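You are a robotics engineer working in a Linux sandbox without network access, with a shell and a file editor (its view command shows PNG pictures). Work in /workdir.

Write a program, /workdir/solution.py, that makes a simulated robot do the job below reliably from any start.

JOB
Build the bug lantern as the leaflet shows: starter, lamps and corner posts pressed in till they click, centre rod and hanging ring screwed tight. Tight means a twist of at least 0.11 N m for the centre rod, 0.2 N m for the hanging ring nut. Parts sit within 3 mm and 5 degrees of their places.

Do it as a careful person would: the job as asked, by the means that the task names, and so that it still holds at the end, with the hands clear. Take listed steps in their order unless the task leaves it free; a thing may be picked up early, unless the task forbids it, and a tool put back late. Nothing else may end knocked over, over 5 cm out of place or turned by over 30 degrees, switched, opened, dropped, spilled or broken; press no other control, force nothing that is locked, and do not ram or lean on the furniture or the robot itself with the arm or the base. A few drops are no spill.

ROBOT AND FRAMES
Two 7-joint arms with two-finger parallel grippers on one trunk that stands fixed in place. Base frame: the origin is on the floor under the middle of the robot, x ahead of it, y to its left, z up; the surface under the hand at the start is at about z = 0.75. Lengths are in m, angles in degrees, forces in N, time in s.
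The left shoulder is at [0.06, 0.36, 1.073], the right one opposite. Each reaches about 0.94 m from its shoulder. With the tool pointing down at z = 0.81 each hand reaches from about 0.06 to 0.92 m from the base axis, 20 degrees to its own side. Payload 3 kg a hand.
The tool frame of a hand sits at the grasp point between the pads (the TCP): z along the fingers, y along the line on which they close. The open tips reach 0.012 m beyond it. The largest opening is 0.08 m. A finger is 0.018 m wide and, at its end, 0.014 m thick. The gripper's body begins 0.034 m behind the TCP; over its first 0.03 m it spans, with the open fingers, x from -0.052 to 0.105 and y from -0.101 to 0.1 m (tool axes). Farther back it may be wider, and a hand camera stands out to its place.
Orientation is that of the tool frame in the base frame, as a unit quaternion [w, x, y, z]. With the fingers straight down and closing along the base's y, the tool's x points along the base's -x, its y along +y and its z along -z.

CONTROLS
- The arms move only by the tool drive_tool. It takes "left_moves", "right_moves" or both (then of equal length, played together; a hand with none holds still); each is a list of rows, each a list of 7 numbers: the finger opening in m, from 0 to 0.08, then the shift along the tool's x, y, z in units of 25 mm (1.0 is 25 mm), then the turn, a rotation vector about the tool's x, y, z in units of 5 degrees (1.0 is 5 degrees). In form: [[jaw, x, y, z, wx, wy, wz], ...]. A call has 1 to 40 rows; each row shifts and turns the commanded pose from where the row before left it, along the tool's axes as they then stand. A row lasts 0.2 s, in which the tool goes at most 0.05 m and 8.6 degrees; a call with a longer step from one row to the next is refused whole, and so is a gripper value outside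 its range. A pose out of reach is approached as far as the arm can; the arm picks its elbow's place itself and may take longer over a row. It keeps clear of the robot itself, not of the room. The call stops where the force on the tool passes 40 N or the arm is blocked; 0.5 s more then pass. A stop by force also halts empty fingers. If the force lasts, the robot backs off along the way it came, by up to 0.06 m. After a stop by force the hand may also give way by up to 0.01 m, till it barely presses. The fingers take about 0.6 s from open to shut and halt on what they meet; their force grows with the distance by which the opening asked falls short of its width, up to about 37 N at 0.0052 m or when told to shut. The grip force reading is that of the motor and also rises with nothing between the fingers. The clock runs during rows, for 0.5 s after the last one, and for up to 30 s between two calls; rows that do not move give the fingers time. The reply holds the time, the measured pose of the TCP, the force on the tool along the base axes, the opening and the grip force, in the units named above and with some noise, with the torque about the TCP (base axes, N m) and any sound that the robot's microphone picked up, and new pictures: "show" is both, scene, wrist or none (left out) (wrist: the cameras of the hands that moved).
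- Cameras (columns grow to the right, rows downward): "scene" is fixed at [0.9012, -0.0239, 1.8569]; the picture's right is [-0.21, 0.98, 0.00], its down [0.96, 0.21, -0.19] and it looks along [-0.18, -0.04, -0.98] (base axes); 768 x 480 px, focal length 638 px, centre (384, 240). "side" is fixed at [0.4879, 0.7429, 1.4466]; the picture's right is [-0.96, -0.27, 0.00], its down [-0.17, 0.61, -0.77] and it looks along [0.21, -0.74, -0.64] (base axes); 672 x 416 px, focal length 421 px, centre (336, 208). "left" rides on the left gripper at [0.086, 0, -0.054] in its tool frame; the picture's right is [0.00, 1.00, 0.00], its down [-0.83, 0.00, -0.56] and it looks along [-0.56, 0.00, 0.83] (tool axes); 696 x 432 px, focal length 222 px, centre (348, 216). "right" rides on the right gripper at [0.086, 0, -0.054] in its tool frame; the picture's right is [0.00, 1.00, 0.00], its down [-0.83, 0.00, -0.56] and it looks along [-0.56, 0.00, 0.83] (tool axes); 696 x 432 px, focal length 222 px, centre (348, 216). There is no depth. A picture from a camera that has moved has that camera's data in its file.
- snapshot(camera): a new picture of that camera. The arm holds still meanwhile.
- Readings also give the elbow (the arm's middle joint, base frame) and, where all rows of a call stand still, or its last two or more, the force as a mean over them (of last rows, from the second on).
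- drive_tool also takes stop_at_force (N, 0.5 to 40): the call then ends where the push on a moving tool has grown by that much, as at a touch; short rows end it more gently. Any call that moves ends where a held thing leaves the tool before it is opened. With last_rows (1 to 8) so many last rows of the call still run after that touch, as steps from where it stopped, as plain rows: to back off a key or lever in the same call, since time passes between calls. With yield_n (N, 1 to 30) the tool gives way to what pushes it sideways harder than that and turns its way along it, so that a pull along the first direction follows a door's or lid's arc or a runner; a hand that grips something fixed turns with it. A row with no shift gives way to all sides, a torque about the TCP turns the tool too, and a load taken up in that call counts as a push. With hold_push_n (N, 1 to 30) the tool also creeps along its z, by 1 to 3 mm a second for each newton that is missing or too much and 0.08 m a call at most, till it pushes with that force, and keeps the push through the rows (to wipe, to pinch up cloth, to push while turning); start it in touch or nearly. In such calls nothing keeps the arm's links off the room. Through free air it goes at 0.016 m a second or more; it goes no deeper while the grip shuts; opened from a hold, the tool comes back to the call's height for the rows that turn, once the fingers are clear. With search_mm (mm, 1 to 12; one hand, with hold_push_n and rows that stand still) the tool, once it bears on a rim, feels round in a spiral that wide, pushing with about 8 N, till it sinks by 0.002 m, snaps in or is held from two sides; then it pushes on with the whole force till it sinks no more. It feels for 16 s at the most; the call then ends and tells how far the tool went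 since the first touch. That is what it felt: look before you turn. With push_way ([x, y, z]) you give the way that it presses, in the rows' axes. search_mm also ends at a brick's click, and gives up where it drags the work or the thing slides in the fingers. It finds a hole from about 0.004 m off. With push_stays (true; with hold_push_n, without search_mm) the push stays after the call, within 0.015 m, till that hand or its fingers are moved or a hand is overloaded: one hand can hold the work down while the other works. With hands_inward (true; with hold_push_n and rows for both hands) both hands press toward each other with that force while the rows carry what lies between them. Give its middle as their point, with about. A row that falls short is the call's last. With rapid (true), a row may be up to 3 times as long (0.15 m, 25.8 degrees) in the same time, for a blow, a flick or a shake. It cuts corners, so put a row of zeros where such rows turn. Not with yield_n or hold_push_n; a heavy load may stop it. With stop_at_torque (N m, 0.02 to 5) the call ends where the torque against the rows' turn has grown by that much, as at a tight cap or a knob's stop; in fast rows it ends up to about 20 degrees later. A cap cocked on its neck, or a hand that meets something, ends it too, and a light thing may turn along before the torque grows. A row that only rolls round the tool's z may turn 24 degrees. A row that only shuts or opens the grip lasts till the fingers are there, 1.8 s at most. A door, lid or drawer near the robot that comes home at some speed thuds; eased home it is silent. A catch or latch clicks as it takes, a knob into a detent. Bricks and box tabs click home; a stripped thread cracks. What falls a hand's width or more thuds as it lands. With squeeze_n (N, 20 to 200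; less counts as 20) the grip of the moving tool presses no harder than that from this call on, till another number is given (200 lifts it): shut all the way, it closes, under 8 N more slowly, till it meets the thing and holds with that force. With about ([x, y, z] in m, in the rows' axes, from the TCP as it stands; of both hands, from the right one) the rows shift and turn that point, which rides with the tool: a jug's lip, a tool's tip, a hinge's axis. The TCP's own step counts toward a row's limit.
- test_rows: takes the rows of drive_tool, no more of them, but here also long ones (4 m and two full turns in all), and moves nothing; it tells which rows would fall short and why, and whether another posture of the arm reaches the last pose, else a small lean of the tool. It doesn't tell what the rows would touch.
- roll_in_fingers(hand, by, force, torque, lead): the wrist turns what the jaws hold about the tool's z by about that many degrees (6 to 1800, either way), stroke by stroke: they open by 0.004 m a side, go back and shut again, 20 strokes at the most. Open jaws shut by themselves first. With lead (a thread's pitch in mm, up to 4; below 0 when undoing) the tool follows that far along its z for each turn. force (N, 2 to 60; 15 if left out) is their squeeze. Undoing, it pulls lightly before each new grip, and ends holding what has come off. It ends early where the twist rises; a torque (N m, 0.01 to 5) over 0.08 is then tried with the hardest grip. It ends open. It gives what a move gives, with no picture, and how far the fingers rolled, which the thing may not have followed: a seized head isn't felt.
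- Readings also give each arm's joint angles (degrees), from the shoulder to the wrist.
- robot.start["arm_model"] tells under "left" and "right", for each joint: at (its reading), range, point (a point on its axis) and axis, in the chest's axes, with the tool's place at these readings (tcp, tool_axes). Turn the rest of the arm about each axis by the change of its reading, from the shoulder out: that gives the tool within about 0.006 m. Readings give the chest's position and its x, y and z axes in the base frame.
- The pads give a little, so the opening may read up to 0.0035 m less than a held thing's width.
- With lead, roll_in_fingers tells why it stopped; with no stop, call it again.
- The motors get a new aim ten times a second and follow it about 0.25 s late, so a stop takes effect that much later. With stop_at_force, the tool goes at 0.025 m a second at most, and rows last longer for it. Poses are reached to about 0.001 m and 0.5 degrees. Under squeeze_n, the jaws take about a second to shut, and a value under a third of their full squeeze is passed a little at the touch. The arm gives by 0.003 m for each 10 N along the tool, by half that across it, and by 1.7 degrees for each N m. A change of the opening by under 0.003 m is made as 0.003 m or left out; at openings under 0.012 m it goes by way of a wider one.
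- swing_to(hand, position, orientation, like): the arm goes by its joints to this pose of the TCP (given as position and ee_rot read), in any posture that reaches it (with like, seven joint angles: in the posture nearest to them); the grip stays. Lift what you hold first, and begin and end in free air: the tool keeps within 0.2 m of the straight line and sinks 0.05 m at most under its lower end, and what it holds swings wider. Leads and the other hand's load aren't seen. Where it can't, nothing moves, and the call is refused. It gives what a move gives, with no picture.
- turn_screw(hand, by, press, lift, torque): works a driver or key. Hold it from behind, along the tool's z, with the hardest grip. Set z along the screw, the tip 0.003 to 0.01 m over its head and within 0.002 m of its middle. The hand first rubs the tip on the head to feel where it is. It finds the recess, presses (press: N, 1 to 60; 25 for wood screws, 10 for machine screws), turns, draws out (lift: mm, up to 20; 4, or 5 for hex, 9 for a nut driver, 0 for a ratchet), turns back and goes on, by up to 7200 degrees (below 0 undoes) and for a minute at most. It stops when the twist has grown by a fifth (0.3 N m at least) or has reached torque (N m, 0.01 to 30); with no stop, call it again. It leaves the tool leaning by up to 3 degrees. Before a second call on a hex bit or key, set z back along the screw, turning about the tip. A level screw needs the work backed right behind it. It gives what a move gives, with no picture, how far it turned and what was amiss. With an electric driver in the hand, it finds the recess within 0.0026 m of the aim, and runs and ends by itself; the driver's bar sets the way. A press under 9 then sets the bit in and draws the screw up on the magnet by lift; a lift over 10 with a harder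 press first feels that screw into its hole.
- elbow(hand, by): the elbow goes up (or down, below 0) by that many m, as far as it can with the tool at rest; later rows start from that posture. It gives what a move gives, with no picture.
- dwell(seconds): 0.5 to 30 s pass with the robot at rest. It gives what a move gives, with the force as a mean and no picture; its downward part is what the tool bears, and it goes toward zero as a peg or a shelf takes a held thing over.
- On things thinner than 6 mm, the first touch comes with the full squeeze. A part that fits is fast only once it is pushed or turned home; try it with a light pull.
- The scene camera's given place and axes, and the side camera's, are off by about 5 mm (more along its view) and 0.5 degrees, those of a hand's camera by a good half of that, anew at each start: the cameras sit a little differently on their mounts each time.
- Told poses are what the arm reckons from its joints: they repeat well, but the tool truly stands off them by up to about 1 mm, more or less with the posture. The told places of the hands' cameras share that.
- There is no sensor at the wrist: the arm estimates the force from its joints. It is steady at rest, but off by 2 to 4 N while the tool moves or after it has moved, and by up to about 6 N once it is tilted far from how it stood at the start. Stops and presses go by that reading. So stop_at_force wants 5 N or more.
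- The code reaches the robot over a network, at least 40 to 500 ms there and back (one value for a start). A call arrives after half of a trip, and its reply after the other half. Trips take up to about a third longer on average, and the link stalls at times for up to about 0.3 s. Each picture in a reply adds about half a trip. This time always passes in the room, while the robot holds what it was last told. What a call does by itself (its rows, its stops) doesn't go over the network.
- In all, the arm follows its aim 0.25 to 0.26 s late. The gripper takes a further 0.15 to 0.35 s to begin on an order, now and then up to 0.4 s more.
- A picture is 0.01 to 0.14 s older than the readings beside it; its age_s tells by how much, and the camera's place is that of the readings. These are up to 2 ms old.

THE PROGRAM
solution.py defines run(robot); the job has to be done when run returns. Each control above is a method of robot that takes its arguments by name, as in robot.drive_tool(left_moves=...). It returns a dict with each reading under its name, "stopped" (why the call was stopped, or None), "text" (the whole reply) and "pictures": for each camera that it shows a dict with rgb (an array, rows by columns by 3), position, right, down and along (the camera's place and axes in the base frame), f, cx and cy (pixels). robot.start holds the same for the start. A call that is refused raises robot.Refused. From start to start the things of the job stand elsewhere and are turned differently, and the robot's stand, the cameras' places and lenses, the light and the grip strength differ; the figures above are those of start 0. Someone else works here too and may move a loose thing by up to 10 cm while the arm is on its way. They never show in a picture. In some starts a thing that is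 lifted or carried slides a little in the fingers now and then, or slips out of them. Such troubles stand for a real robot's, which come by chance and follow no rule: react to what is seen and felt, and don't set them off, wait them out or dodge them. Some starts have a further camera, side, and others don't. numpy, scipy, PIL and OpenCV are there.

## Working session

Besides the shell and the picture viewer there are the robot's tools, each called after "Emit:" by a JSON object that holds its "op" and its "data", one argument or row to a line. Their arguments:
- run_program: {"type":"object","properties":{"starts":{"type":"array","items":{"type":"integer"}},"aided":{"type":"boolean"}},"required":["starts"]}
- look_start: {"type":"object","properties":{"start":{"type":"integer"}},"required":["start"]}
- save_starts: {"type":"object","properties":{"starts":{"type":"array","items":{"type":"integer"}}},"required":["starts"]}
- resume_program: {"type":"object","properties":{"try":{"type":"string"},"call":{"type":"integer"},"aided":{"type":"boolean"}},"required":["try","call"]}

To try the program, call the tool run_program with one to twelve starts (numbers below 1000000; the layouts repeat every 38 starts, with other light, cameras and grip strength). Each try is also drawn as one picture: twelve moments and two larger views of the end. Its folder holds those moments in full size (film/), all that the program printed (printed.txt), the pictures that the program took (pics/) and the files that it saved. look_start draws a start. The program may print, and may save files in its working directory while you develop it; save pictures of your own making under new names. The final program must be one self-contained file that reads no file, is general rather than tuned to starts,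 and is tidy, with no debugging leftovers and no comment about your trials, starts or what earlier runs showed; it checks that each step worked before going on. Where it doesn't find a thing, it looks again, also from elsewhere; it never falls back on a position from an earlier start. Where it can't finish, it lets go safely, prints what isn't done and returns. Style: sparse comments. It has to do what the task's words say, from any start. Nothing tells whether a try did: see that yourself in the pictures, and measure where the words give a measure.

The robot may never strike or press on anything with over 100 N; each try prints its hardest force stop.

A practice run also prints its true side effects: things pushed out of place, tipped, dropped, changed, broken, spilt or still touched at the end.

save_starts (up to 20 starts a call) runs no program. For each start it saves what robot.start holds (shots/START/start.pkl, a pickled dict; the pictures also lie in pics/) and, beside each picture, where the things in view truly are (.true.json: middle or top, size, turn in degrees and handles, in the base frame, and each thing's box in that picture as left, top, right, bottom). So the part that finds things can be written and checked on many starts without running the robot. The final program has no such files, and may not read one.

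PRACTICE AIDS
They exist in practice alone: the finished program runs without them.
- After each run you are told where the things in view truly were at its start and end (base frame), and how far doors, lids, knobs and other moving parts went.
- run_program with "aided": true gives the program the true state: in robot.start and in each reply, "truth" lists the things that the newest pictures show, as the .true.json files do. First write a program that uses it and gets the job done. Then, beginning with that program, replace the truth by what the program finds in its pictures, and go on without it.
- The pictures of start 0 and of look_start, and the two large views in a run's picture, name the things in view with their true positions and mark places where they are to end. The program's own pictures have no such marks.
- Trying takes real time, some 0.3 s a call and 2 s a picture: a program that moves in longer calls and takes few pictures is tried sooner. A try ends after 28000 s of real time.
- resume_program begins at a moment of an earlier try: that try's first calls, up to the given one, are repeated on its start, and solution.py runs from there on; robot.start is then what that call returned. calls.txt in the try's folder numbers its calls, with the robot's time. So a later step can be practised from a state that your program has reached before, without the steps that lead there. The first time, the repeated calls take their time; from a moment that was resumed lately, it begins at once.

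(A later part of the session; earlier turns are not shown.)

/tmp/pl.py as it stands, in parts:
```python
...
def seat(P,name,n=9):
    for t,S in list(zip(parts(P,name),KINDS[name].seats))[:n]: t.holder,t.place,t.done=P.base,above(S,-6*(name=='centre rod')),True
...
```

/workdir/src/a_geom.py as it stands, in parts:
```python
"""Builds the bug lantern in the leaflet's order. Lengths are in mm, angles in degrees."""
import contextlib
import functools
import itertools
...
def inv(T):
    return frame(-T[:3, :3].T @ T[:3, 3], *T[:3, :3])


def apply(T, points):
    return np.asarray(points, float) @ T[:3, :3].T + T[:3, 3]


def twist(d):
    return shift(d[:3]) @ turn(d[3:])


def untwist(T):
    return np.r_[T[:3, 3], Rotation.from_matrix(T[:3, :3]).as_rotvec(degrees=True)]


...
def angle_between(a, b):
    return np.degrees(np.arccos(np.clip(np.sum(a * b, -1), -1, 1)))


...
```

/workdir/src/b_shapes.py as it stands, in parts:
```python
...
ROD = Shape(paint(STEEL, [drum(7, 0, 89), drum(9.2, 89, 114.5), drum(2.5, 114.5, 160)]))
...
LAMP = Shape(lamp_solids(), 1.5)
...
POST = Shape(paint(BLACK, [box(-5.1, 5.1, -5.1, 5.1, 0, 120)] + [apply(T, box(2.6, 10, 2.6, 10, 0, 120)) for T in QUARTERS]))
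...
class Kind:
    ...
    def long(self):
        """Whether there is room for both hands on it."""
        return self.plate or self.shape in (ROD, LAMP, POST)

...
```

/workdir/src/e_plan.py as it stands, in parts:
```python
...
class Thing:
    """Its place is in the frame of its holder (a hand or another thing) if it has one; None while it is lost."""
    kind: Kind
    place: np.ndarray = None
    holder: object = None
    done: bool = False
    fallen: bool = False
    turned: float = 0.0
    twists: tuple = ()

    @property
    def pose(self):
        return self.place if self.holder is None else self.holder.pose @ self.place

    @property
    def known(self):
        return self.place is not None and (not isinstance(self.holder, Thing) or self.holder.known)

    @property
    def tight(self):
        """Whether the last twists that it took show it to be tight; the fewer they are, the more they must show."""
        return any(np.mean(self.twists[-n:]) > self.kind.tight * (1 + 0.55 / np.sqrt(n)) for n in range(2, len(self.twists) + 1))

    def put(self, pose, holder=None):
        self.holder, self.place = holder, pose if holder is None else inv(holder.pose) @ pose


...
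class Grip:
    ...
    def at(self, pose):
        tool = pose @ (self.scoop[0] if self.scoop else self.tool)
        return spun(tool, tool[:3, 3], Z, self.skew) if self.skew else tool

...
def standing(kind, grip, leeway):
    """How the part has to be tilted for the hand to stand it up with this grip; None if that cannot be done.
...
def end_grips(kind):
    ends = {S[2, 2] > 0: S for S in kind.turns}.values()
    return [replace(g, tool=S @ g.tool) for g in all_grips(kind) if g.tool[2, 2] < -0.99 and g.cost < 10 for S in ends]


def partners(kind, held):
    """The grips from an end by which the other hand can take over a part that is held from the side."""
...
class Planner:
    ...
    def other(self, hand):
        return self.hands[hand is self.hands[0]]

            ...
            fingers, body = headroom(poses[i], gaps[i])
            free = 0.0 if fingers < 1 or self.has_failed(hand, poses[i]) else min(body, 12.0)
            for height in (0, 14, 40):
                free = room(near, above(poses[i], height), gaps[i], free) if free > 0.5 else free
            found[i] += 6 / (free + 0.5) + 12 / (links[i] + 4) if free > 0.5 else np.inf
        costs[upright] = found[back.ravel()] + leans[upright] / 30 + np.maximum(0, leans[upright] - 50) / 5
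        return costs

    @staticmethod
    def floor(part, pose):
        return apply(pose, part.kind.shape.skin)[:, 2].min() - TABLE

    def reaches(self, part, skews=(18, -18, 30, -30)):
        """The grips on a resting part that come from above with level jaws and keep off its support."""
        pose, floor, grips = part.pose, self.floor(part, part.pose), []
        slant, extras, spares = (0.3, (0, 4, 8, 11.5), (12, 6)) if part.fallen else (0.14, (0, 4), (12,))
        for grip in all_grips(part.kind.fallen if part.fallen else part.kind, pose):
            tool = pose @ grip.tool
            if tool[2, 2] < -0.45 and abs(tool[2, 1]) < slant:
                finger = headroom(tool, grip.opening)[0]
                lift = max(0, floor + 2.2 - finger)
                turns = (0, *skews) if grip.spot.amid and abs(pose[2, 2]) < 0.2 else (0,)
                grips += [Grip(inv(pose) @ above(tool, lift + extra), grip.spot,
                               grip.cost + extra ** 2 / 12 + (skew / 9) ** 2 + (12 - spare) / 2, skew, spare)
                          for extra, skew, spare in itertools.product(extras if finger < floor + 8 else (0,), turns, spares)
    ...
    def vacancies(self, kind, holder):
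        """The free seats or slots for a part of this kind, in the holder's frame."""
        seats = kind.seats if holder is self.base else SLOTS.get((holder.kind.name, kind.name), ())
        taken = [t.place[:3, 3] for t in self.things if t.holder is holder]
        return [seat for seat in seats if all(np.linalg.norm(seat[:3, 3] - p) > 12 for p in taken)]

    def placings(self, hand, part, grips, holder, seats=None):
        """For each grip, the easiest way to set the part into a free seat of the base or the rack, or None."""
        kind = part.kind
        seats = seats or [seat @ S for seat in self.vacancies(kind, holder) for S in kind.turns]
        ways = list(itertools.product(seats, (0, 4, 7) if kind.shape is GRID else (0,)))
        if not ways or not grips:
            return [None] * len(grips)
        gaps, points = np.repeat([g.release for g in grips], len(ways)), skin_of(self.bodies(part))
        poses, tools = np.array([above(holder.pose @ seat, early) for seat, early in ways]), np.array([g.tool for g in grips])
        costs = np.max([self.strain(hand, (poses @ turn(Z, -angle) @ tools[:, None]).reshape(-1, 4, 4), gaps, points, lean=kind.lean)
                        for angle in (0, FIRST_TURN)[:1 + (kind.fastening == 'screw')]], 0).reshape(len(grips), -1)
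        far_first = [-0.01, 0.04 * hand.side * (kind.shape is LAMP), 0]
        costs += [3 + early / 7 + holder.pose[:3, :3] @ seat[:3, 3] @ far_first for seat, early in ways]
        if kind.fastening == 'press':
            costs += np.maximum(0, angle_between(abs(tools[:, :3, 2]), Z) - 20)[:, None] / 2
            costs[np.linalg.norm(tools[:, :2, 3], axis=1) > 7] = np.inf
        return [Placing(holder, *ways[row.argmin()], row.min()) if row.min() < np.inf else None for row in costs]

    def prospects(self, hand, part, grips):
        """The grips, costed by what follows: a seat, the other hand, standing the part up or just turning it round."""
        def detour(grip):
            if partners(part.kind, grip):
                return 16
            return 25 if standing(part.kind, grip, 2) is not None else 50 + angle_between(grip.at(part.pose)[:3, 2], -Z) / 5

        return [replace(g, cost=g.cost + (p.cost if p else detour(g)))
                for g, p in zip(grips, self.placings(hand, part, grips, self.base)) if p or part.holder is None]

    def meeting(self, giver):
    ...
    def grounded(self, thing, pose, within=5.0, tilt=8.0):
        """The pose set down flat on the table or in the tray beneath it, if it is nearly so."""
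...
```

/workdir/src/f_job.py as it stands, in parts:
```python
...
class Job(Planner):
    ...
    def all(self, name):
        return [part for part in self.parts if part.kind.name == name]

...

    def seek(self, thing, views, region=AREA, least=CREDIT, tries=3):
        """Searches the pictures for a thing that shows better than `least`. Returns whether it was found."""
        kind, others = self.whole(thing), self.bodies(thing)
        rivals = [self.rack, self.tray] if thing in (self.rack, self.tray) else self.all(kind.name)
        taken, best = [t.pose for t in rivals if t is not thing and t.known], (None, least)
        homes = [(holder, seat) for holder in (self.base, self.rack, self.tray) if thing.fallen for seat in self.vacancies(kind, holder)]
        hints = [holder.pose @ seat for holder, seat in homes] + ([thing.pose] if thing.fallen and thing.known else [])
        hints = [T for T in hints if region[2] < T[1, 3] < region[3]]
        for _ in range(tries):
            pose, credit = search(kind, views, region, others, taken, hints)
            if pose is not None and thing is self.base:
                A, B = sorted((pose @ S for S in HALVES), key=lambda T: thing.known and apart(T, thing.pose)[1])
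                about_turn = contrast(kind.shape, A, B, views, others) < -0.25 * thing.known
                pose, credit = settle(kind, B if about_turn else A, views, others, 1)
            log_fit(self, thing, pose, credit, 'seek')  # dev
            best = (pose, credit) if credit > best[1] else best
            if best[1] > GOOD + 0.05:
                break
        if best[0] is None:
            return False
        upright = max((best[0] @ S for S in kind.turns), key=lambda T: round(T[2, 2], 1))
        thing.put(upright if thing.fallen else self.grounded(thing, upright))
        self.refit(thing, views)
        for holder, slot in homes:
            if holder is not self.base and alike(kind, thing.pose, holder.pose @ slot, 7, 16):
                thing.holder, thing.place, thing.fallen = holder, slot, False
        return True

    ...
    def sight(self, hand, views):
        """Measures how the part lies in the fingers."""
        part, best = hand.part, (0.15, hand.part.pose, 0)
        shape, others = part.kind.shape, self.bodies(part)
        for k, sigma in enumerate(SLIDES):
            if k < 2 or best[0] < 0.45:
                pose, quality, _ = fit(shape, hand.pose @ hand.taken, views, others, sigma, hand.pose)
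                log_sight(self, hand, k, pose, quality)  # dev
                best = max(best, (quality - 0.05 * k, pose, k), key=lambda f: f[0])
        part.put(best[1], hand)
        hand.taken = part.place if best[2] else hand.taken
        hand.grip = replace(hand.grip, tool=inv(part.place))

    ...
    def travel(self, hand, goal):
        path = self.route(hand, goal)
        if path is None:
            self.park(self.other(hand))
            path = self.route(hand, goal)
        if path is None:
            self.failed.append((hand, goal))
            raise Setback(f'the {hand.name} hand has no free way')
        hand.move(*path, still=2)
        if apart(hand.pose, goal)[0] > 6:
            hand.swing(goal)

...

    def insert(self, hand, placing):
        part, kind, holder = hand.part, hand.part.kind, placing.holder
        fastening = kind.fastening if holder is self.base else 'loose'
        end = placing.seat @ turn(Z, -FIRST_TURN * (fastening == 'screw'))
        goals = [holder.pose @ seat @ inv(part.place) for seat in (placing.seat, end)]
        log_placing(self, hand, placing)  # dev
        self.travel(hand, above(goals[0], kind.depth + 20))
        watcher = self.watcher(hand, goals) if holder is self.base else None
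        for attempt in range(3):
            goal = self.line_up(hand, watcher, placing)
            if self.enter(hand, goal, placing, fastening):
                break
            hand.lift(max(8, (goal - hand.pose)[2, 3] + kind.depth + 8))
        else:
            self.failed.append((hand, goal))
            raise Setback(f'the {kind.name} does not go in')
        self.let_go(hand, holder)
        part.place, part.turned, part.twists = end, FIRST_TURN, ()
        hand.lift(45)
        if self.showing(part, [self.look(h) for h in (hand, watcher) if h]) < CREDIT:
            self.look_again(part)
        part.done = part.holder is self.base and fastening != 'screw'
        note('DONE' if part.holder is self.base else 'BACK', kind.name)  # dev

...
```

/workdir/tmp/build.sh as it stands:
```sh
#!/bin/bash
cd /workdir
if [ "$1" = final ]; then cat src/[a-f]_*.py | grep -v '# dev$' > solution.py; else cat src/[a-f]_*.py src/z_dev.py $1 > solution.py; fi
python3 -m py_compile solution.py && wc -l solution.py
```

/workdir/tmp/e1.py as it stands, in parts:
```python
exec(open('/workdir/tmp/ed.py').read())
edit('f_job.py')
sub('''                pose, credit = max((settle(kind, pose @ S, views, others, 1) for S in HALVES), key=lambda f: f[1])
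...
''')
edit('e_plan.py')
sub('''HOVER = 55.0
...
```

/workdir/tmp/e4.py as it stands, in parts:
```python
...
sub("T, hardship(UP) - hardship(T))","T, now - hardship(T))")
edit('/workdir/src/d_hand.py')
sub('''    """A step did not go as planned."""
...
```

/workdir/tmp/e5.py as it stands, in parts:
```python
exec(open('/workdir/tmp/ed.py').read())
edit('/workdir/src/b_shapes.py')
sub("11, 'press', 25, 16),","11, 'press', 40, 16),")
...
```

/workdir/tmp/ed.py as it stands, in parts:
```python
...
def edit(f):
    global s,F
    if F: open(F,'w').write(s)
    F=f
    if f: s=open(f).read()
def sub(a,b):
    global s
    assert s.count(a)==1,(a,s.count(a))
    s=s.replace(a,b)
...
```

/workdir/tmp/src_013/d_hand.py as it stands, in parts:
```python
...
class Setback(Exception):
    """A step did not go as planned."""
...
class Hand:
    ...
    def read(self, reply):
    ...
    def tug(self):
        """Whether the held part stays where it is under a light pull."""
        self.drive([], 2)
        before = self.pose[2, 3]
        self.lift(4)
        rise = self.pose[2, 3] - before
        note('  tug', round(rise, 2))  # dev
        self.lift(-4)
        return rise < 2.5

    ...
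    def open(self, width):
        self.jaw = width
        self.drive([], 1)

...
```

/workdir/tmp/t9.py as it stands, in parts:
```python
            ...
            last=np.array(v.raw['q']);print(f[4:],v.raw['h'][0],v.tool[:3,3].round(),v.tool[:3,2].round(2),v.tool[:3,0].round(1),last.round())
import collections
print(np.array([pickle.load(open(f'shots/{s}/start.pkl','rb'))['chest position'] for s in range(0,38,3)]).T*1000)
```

```bash
cd /workdir/src; cat ../tmp/ed.py; python3 - <<'E'
exec(open('/workdir/tmp/ed.py').read())
edit('b_shapes.py')
sub("return self.plate or self.shape in (ROD, LAMP, POST)", "return self.plate or self.shape in (ROD, POST)")
edit('d_hand.py')
sub("return rise < 2.5", "return rise < 1.5")
edit('e_plan.py')
sub("""    fallen: bool = False
""", """    fallen: bool = False
    tumbled: bool = False
""")
sub("""        if kind.fastening == 'press':
            costs += np.maximum""", """        if holder is self.base:
            costs[:, poses[:, 2, 2] < 0] += 45 if kind.plate else np.inf
        if kind.fastening == 'press':
            costs += np.maximum""")
sub("""        def detour(grip):
            if partners(part.kind, grip):
                return 16
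            return 25 if standing(part.kind, grip, 2) is not None else 50 + angle_between(grip.at(part.pose)[:3, 2], -Z) / 5

        return [replace(g, cost=g.cost + (p.cost if p else detour(g)))
                for g, p in zip(grips, self.placings(hand, part, grips, self.base)) if p or part.holder is None]
""", """        def cost(grip, placing):
            if placing and placing.cost < 45:
                return placing.cost
            ways = [12 + seated[g].cost for g in partners(part.kind, grip) if seated[g]] + ([placing.cost] if placing else [])
            if not part.kind.plate and standing(part.kind, grip, 2) is not None:
                ways.append(25)
            return min(ways, default=50 + angle_between(grip.at(part.pose)[:3, 2], -Z) / 5 + 50 * part.kind.plate)

        astray = part.holder is None or part.pose[2, 2] < 0
        ends = end_grips(part.kind) if astray and part.kind.long else []
        seated = collections.defaultdict(bool, zip(ends, self.placings(self.other(hand), part, ends, self.base)))
        return [replace(g, cost=g.cost + cost(g, p)) for g, p in zip(grips, self.placings(hand, part, grips, self.base)) if p or astray]
""")
edit('a_geom.py')
sub("import contextlib\n", "import collections\nimport contextlib\n")
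edit('f_job.py')
sub("""        upright = max((best[0] @ S for S in kind.turns), key=lambda T: round(T[2, 2], 1))
        thing.put(upright if thing.fallen else self.grounded(thing, upright))
""", """        pose = self.right_way_up(thing, best[0])
        thing.put(pose if thing.fallen else self.grounded(thing, pose))
""")
sub("""    def seek(self, thing,""", """    @staticmethod
    def right_way_up(thing, pose):
        \"\"\"Both ends of some parts look the same. The top is the upper end, or else the one that toppled away.\"\"\"
        was = thing.pose if thing.known else pose
        toppled = (apply(pose, thing.kind.shape.middle) - was[:3, 3]) * [1, 1, 0] * (abs(was[2, 2]) > 0.7)
        thing.tumbled |= bool(abs(pose[2, 2]) < 0.7)
        return max((pose @ S for S in thing.kind.turns), key=lambda T: round(T[:3, 2] @ (was[:3, 2] + toppled / 100), 1))

    def seek(self, thing,""")
sub("""        part.put(best[1], hand)
        hand.taken""", """        slide = untwist(inv(hand.pose) @ best[1] @ inv(hand.taken))
        slide[1::2] *= 0.35 if part.kind.plate and best[2] < 2 else 1  # the pads keep a plate in their plane
        part.place = twist(slide) @ hand.taken
        hand.taken""")
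sub("""            self.failed.append((hand, goal))
            raise Setback(f'the {kind.name} does not go in')
""", """            self.failed.append((hand, goal))
            if kind.shape is POST and part.tumbled:
                self.turn_over(hand)
            raise Setback(f'the {kind.name} does not go in')
""")
sub("""    def insert(self, hand, placing):""", """    def turn_over(self, hand):
        \"\"\"Takes the held part's other end to be its foot.\"\"\"
        hand.part.place = hand.taken = hand.part.place @ hand.part.kind.turns[-1]
        hand.grip = replace(hand.grip, tool=inv(hand.taken))
        self.failed.clear()

    def insert(self, hand, placing):""")
edit(None)
E
cat ../tmp/mock.py
```

```text
s=F=None
def edit(f):
    global s,F
    if F: open(F,'w').write(s)
    F=f
    if f: s=open(f).read()
def sub(a,b):
    global s
    assert s.count(a)==1,(a,s.count(a))
    s=s.replace(a,b)
def between(a,b,t):
    global s
    i=s.index(a);j=s.index(b,i)
    s=s[:i]+t+s[j:]
# usage: mock.py [render] starts...
exec(open('/workdir/tmp/dev.py').read())
exec(compile(open('/workdir/src/z_dev.py').read(),'/workdir/src/z_dev.py','exec'))
REV={v:k for k,v in TRUE_NAMES.items()}
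class Mock:
    class Refused(Exception): pass
    def __init__(s,n,render):
        s.d=pickle.load(open(f'/workdir/shots/{n}/start.pkl','rb'));s.render=render;s.t=0;rng=np.random.default_rng(n)
        W=true_world(n);s.things=[Thing(KINDS[REV.get(k,k)],T) for k,v in W.items() for T in v]
        for t in s.things:
            low=apply(t.place,t.kind.shape.skin)[:,2].min()-TABLE
            t.place=above(t.place,(4 if low>2 else 0)-low)
        mid=(W['rack'][0]+W['tray'][0])[:3,3]/2
        s.things.append(Thing(KINDS['leaflet'],at(mid[0]+rng.uniform(205,240),mid[1]+rng.uniform(20,110),750,rng.uniform(-12,12))))
        tree=cKDTree([p for p in skin_of([(t.kind.shape,t.pose) for t in s.things]) if p[2]>756])
        R={**pickle.load(open('/workdir/tmp/ringsA.pkl','rb'))[0],**pickle.load(open('/workdir/tmp/ringsB.pkl','rb'))[0]};T=R[n]
        if n in(1,30): T=shift(np.r_[(apply(W['tray'][0],[100,60,0] if n==1 else [0,-60,0])-apply(T,RING.middle))[:2],0])@T
        T=Planner.grounded(type('P',(),{'parts':[]}),Thing(KINDS['hanging ring']),T,100,30);loc=apply(inv(W['tray'][0]),apply(T,RING.middle));T=above(T,4*(loc[0]<125))
        T=min((shift(d,0)@T for d in rng.normal(size=(200,2))*3),key=lambda P:np.linalg.norm((P-T)[:2,3])+50*(tree.query(apply(P,RING.skin))[0].min()<2.5))
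        s.things.append(Thing(KINDS['hanging ring'],T))
        s.base=[t for t in s.things if t.kind.name=='base'][0]
        s.H={}
        for h in('left','right'):
            H=s.H[h]=Hand(type('R',(),{'start':s.d}),h);H.arm.low,H.arm.high=np.array(s.d['arm_model'][h]['range']).T;H.arm.low[3]=30;H.cmd=H.pose;H.push=0;H.mount=MOUNT@twist(rng.normal(size=6)*[1.8,1.8,3,.2,.2,.2])
        s.start=dict(s.d);s.start['pictures']={h:s.picture(h) for h in s.H};s.start['truth']=s.truth();s.warned=set()
    def truth(s): return [dict(name=TRUE_NAMES.get(t.kind.name,t.kind.name),centre=apply(t.pose,t.kind.shape.middle)/1000,yaw=round(yaw_of(t.pose),1),tilt=round(angle_between(t.pose[:3,2],Z),1)) for t in s.things]
    def picture(s,h):
        H=s.H[h];C=H.pose@MOUNT;rgb=np.full((432,696,3),100,np.uint8)
        if s.render:
            M=H.pose@H.mount;px=np.stack(np.meshgrid(np.arange(696),np.arange(432)),-1).reshape(-1,2)+RNG.uniform(-.4,.4,(696*432,2))
            rays=unit(np.c_[(px-[347.5,215.5])/222,np.ones(len(px))])@M[:3,:3].T
            B=[(t.kind.shape,t.pose) for t in s.things]+[(PALM,H.pose)]+finger_bodies(H.pose,H.gap)+s.H['left' if h=='right' else 'right'].bodies()
            out=[]
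            for r in np.array_split(rays,8):
                d,c,n,o=cast(M[:3,3],r,B);out.append(COLOURS[c]*(0.75+0.3*(n@unit(np.array([-.5,.4,.7]))))[:,None])
            rgb=cv2.GaussianBlur(np.vstack(out).reshape(432,696,3),(0,0),.6).clip(0,255).astype(np.uint8)
        return dict(rgb=rgb,position=C[:3,3]/1000,right=C[:3,0],down=C[:3,1],along=C[:3,2],f=222,cx=348,cy=216)
    def reply(s,stopped=None,**k):
        r=dict(stopped=stopped,text='',time_s=s.t,truth=s.truth(),**k)
        for h,H in s.H.items():
            x,y,z,w=Rotation.from_matrix(H.pose[:3,:3]).as_quat()
            r.update({h+'_position':H.pose[:3,3]/1000,h+'_ee_rot':[w,x,y,z],h+'_joint angles':H.joints,h+'_finger_gap':H.gap/1000,h+'_wrist_force':[0,0,round(1.7*H.push,1)],h+'_torque':[0,0,.35*bool(H.part and getattr(H.part,'spin',0)>2165)],h+'_grasp_force':0})
        return r
    def snapshot(s,camera): s.t+=.4;return dict(pictures={camera:s.picture(camera)},truth=s.truth())
    def test_rows(s,**k): return dict(text='')
    def dwell(s,**k): return s.reply()
    def roll_in_fingers(s,**k): return s.reply()
    def swing_to(s,hand,position,orientation,like):
        note('WARN swing');H=s.H[hand];H.joints=np.array(like);H.cmd=H.pose=H.arm.forward(H.joints[None])[0][0];return s.reply()
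    def warn(s,*a):
        if a[:3] not in s.warned: s.warned.add(a[:3]);note('WARN',*a)
    def drive_tool(s,**k):
        h='left' if 'left_moves' in k else 'right';H=s.H[h];O=s.H['left' if h=='right' else 'right'];rows=k[h+'_moves'];assert 0<len(rows)<=40;s.t+=.6;heard={}
        for row in rows:
            assert all(type(v) is float for v in row) and 0<=row[0]<=.08
            d=np.r_[np.array(row[1:4])*25,np.array(row[4:])*5];assert np.linalg.norm(d[:3])<=50 and np.linalg.norm(d[3:])<=(8.6 if d[:5].any() else 24)
            s.t+=max(.2,np.linalg.norm(d[:3])/25*('stop_at_force' in k))
            jaw=row[0]*1000
            if jaw!=H.jaw: s.t+=.8
            H.jaw=jaw
            if H.part and jaw>H.gap:
                p=H.part;H.part=None
                if p.holder is H:
                    p.put(p.pose)
                    for seat in p.kind.seats:
                        if np.linalg.norm((s.base.pose@seat-p.pose)[:2,3])<3: p.put(above(p.pose,(s.base.pose@seat-p.pose)[2,3]-6*(p.kind.name=='centre rod' and getattr(p,'n',0))) if p.kind.fastening=='screw' else min((s.base.pose@above(seat,-6*(p.kind.name=='centre rod'))@S for S in p.kind.turns),key=lambda T:apart(T,p.pose)[1]));p.n=1;break
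                    else:
                        if p is not s.base: p.put(Planner.grounded(type('P',(),{'parts':[]}),p,p.pose,0,30));low=apply(p.pose,p.kind.shape.skin)[:,2].min()-TABLE;note('  released at',round(low,1));p.put(above(p.pose,(4 if low>3 else 0)-low))
            if not H.part and jaw<1:
                dist,p,spot=min(((np.linalg.norm(apply(t.pose,[sp.x,0,sp.z])-H.pose[:3,3]),t,sp) for t in s.things for sp in t.kind.spots if any(abs((t.pose@S)[:3,1]@H.pose[:3,1])>.66 for S in sp.spins)),key=lambda a:a[0])
                if dist<20:
                    y=max(((p.pose@S)[:3,1] for S in spot.spins),key=lambda y:y@H.pose[:3,1]);P=p.pose
                    if spot.spins is not ROUND: P=spun(P,H.pose[:3,3],unit(np.cross(y,H.pose[:3,1])),angle_between(y,H.pose[:3,1]))
                    P=shift(-H.pose[:3,1]*((apply(P,[spot.x,0,spot.z])-H.pose[:3,3])@H.pose[:3,1]))@P
                    p.put(P,H);H.part=p;H.gap=spot.width;p.clicked=False
            if not H.part: H.gap=jaw
            if not d.any(): continue
            if len(k)==1 and not H.part and min(abs(H.gap-20),abs(H.gap-4))<.1 and H.cmd[2,3]<783 and abs(H.cmd[2,:3]@d[:3])<.3:
                p=min(s.things,key=lambda t:np.linalg.norm(apply(t.pose,t.kind.shape.middle)-H.pose[:3,3]));p.put(H.cmd@twist(d)@inv(H.cmd)@p.pose)
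            if H.part and H.part.kind.fastening=='screw' and np.linalg.norm((H.part.pose-s.base.pose)[:2,3])<3: H.part.spin=getattr(H.part,'spin',0)-H.cmd[2,:3]@d[3:]
            H.cmd=H.cmd@twist(d);T=H.cmd;H.push=0
            if k.get('stop_at_force')==6 and not H.part and min(abs(H.gap-20),abs(H.gap-4))<.1 and T[2,3]<782: H.push=782-T[2,3]+2.1;T=above(T,H.push-2.1)
            if H.part and H.part.holder is H and H.part is not s.base:
                P=T@H.part.place
                for seat in H.part.kind.seats:
                    e=(P-s.base.pose@seat)[:3,3]+[0,0,7*(H.part.kind.fastening=='screw' and 'stop_at_force' not in k)]
                    if np.linalg.norm(e[:2])<2.5 and e[2]<0: H.push=-e[2];T=above(T,H.push);break
                if H.push>9 and not H.part.clicked: heard={'heard':'snap'};H.part.clicked=True
            q,miss=H.arm.solve(T[None],H.joints);H.joints=q[0];H.pose=H.arm.forward(q)[0][0]
            if miss[0]>2: s.warn('short',h,round(s.t/10),miss.round(),H.joints.round())
            for t in s.things:
                if t is not H.part and np.linalg.norm(t.pose[:3,3]-H.pose[:3,3])<450:
                    pts=skin_of([(t.kind.shape,t.pose)]);r=room(pts,H.pose,H.gap)
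                    if r<-0.3 and not(H.gap in(4,20) and t.kind.name=='lamp') and t is not O.part: s.warn('hand hits',h,t.kind.name,round(r,1))
            if min(headroom(H.pose,H.gap))<0: s.warn('table',h,0)
            r=room(skin_of(O.bodies())[::3],H.pose,H.gap,30)
            if r<5: s.warn('hands meet',h,round(s.t/10),round(r,1))
            if k.get('stop_at_force',40)<40 and H.push>2: H.cmd=H.pose;H.push=0;return s.reply('stopped: force')
        return s.reply(**heard)
render=sys.argv[1]=='render'
if not render:
    def truest(kind,T,taken=()):
        c=[t.pose@S for t in M.things if t.kind.name==kind.name and not any(alike(kind,t.pose,S,10,180) for S in taken) for S in (kind.turns if T is not None else [UP])]
        return c[0] if T is None else min(c,key=lambda P:sum(apart(P,T)))
    search=lambda kind,views,region,others,taken=(),hints=():(truest(kind,None,taken),1.)
    settle=track=lambda kind,T,*a:(truest(kind,T),1.)
    def fit(shape,T,*a,**k):
        kind=[k for k in KINDS.values() if k.shape is shape][0];return truest(kind,T),.8,None
    calibrate=lambda *a:None
    joined=lambda b:b[0][0]
for n in sys.argv[1+render:]:
    LOG=open(f'/workdir/tmp/mock/{n}.txt','w');W0=time.time()
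    ONLY=os.environ.get('ONLY');M=Mock(int(n),render);dev_run(M,ONLY and (lambda job,name:name.split()[-1] in ONLY),files=False);LOG.close()
    L=open(f'/workdir/tmp/mock/{n}.txt').read().splitlines()
    print(n,"lays",sum("LAY" in l for l in L),'skews',[l.split('skew')[1].split()[0] for l in L if 'PICK' in l and 'skew 0' not in l],'drags',sum('DRAGGED' in l for l in L),L[-1][:150] if L[-1] else L[-2][:150],flush=True)
    for l in L:
        if "WARN" in l or "SETBACK" in l or "GAVE" in l: print('    ',l[:170])
```

```bash
cd /workdir/src; python3 - <<'E'
exec(open('/workdir/tmp/ed.py').read())
edit('e_plan.py')
sub("""        taken = [t.place[:3, 3] for t in self.things if t.holder is holder]
        return [seat for seat in seats if all(np.linalg.norm(seat[:3, 3] - p) > 12 for p in taken)]""",
"""        taken = [t.place for t in self.things if t.holder is holder and t.kind.name == kind.name]
        return [seat for seat in seats if all(np.linalg.norm((seat - T)[:2, 3]) > 12 for T in taken)]""")
edit(None)
E
cd ../tmp; export OMP_NUM_THREADS=1; (time timeout 560 python3 mock.py 9 34 2 28 1 14 > m1.txt 2>&1) 2>&1 | grep real & (timeout 560 python3 mock.py 3 0 13 15 21 5 > m2.txt 2>&1); wait; cat m1.txt m2.txt | cut -c1-170
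```

```text
real	9m20.009s
9 lays 4 skews [] drags 1   181  1053  181 FINISHED []
34 lays 4 skews ['-18'] drags 1   173  1063  353 FINISHED []
2 lays 4 skews [] drags 1   157  1036  508 FINISHED []
3 lays 3 skews [] drags 0   133  1018  132 FINISHED []
0 lays 4 skews [] drags 0   152  1017  283 FINISHED []
13 lays 4 skews [] drags 2   165  1095  446 FINISHED []
```

```bash
cd /workdir; cp -r src tmp/src_015; tmp/build.sh; grep -n "open(" solution.py | grep -v "\.open(\|def open" ; df -h /workdir | tail -1; free -m | head -2
```

```text
2232 solution.py
2203:        LOG, DUMP = open('log.txt', 'w'), open('views.pkl', 'wb')
/dev/vda        252G  8.2G   73G  11% /
               total        used        free      shared  buff/cache   available
Mem:            3987         408        3385          13         447        3578
```

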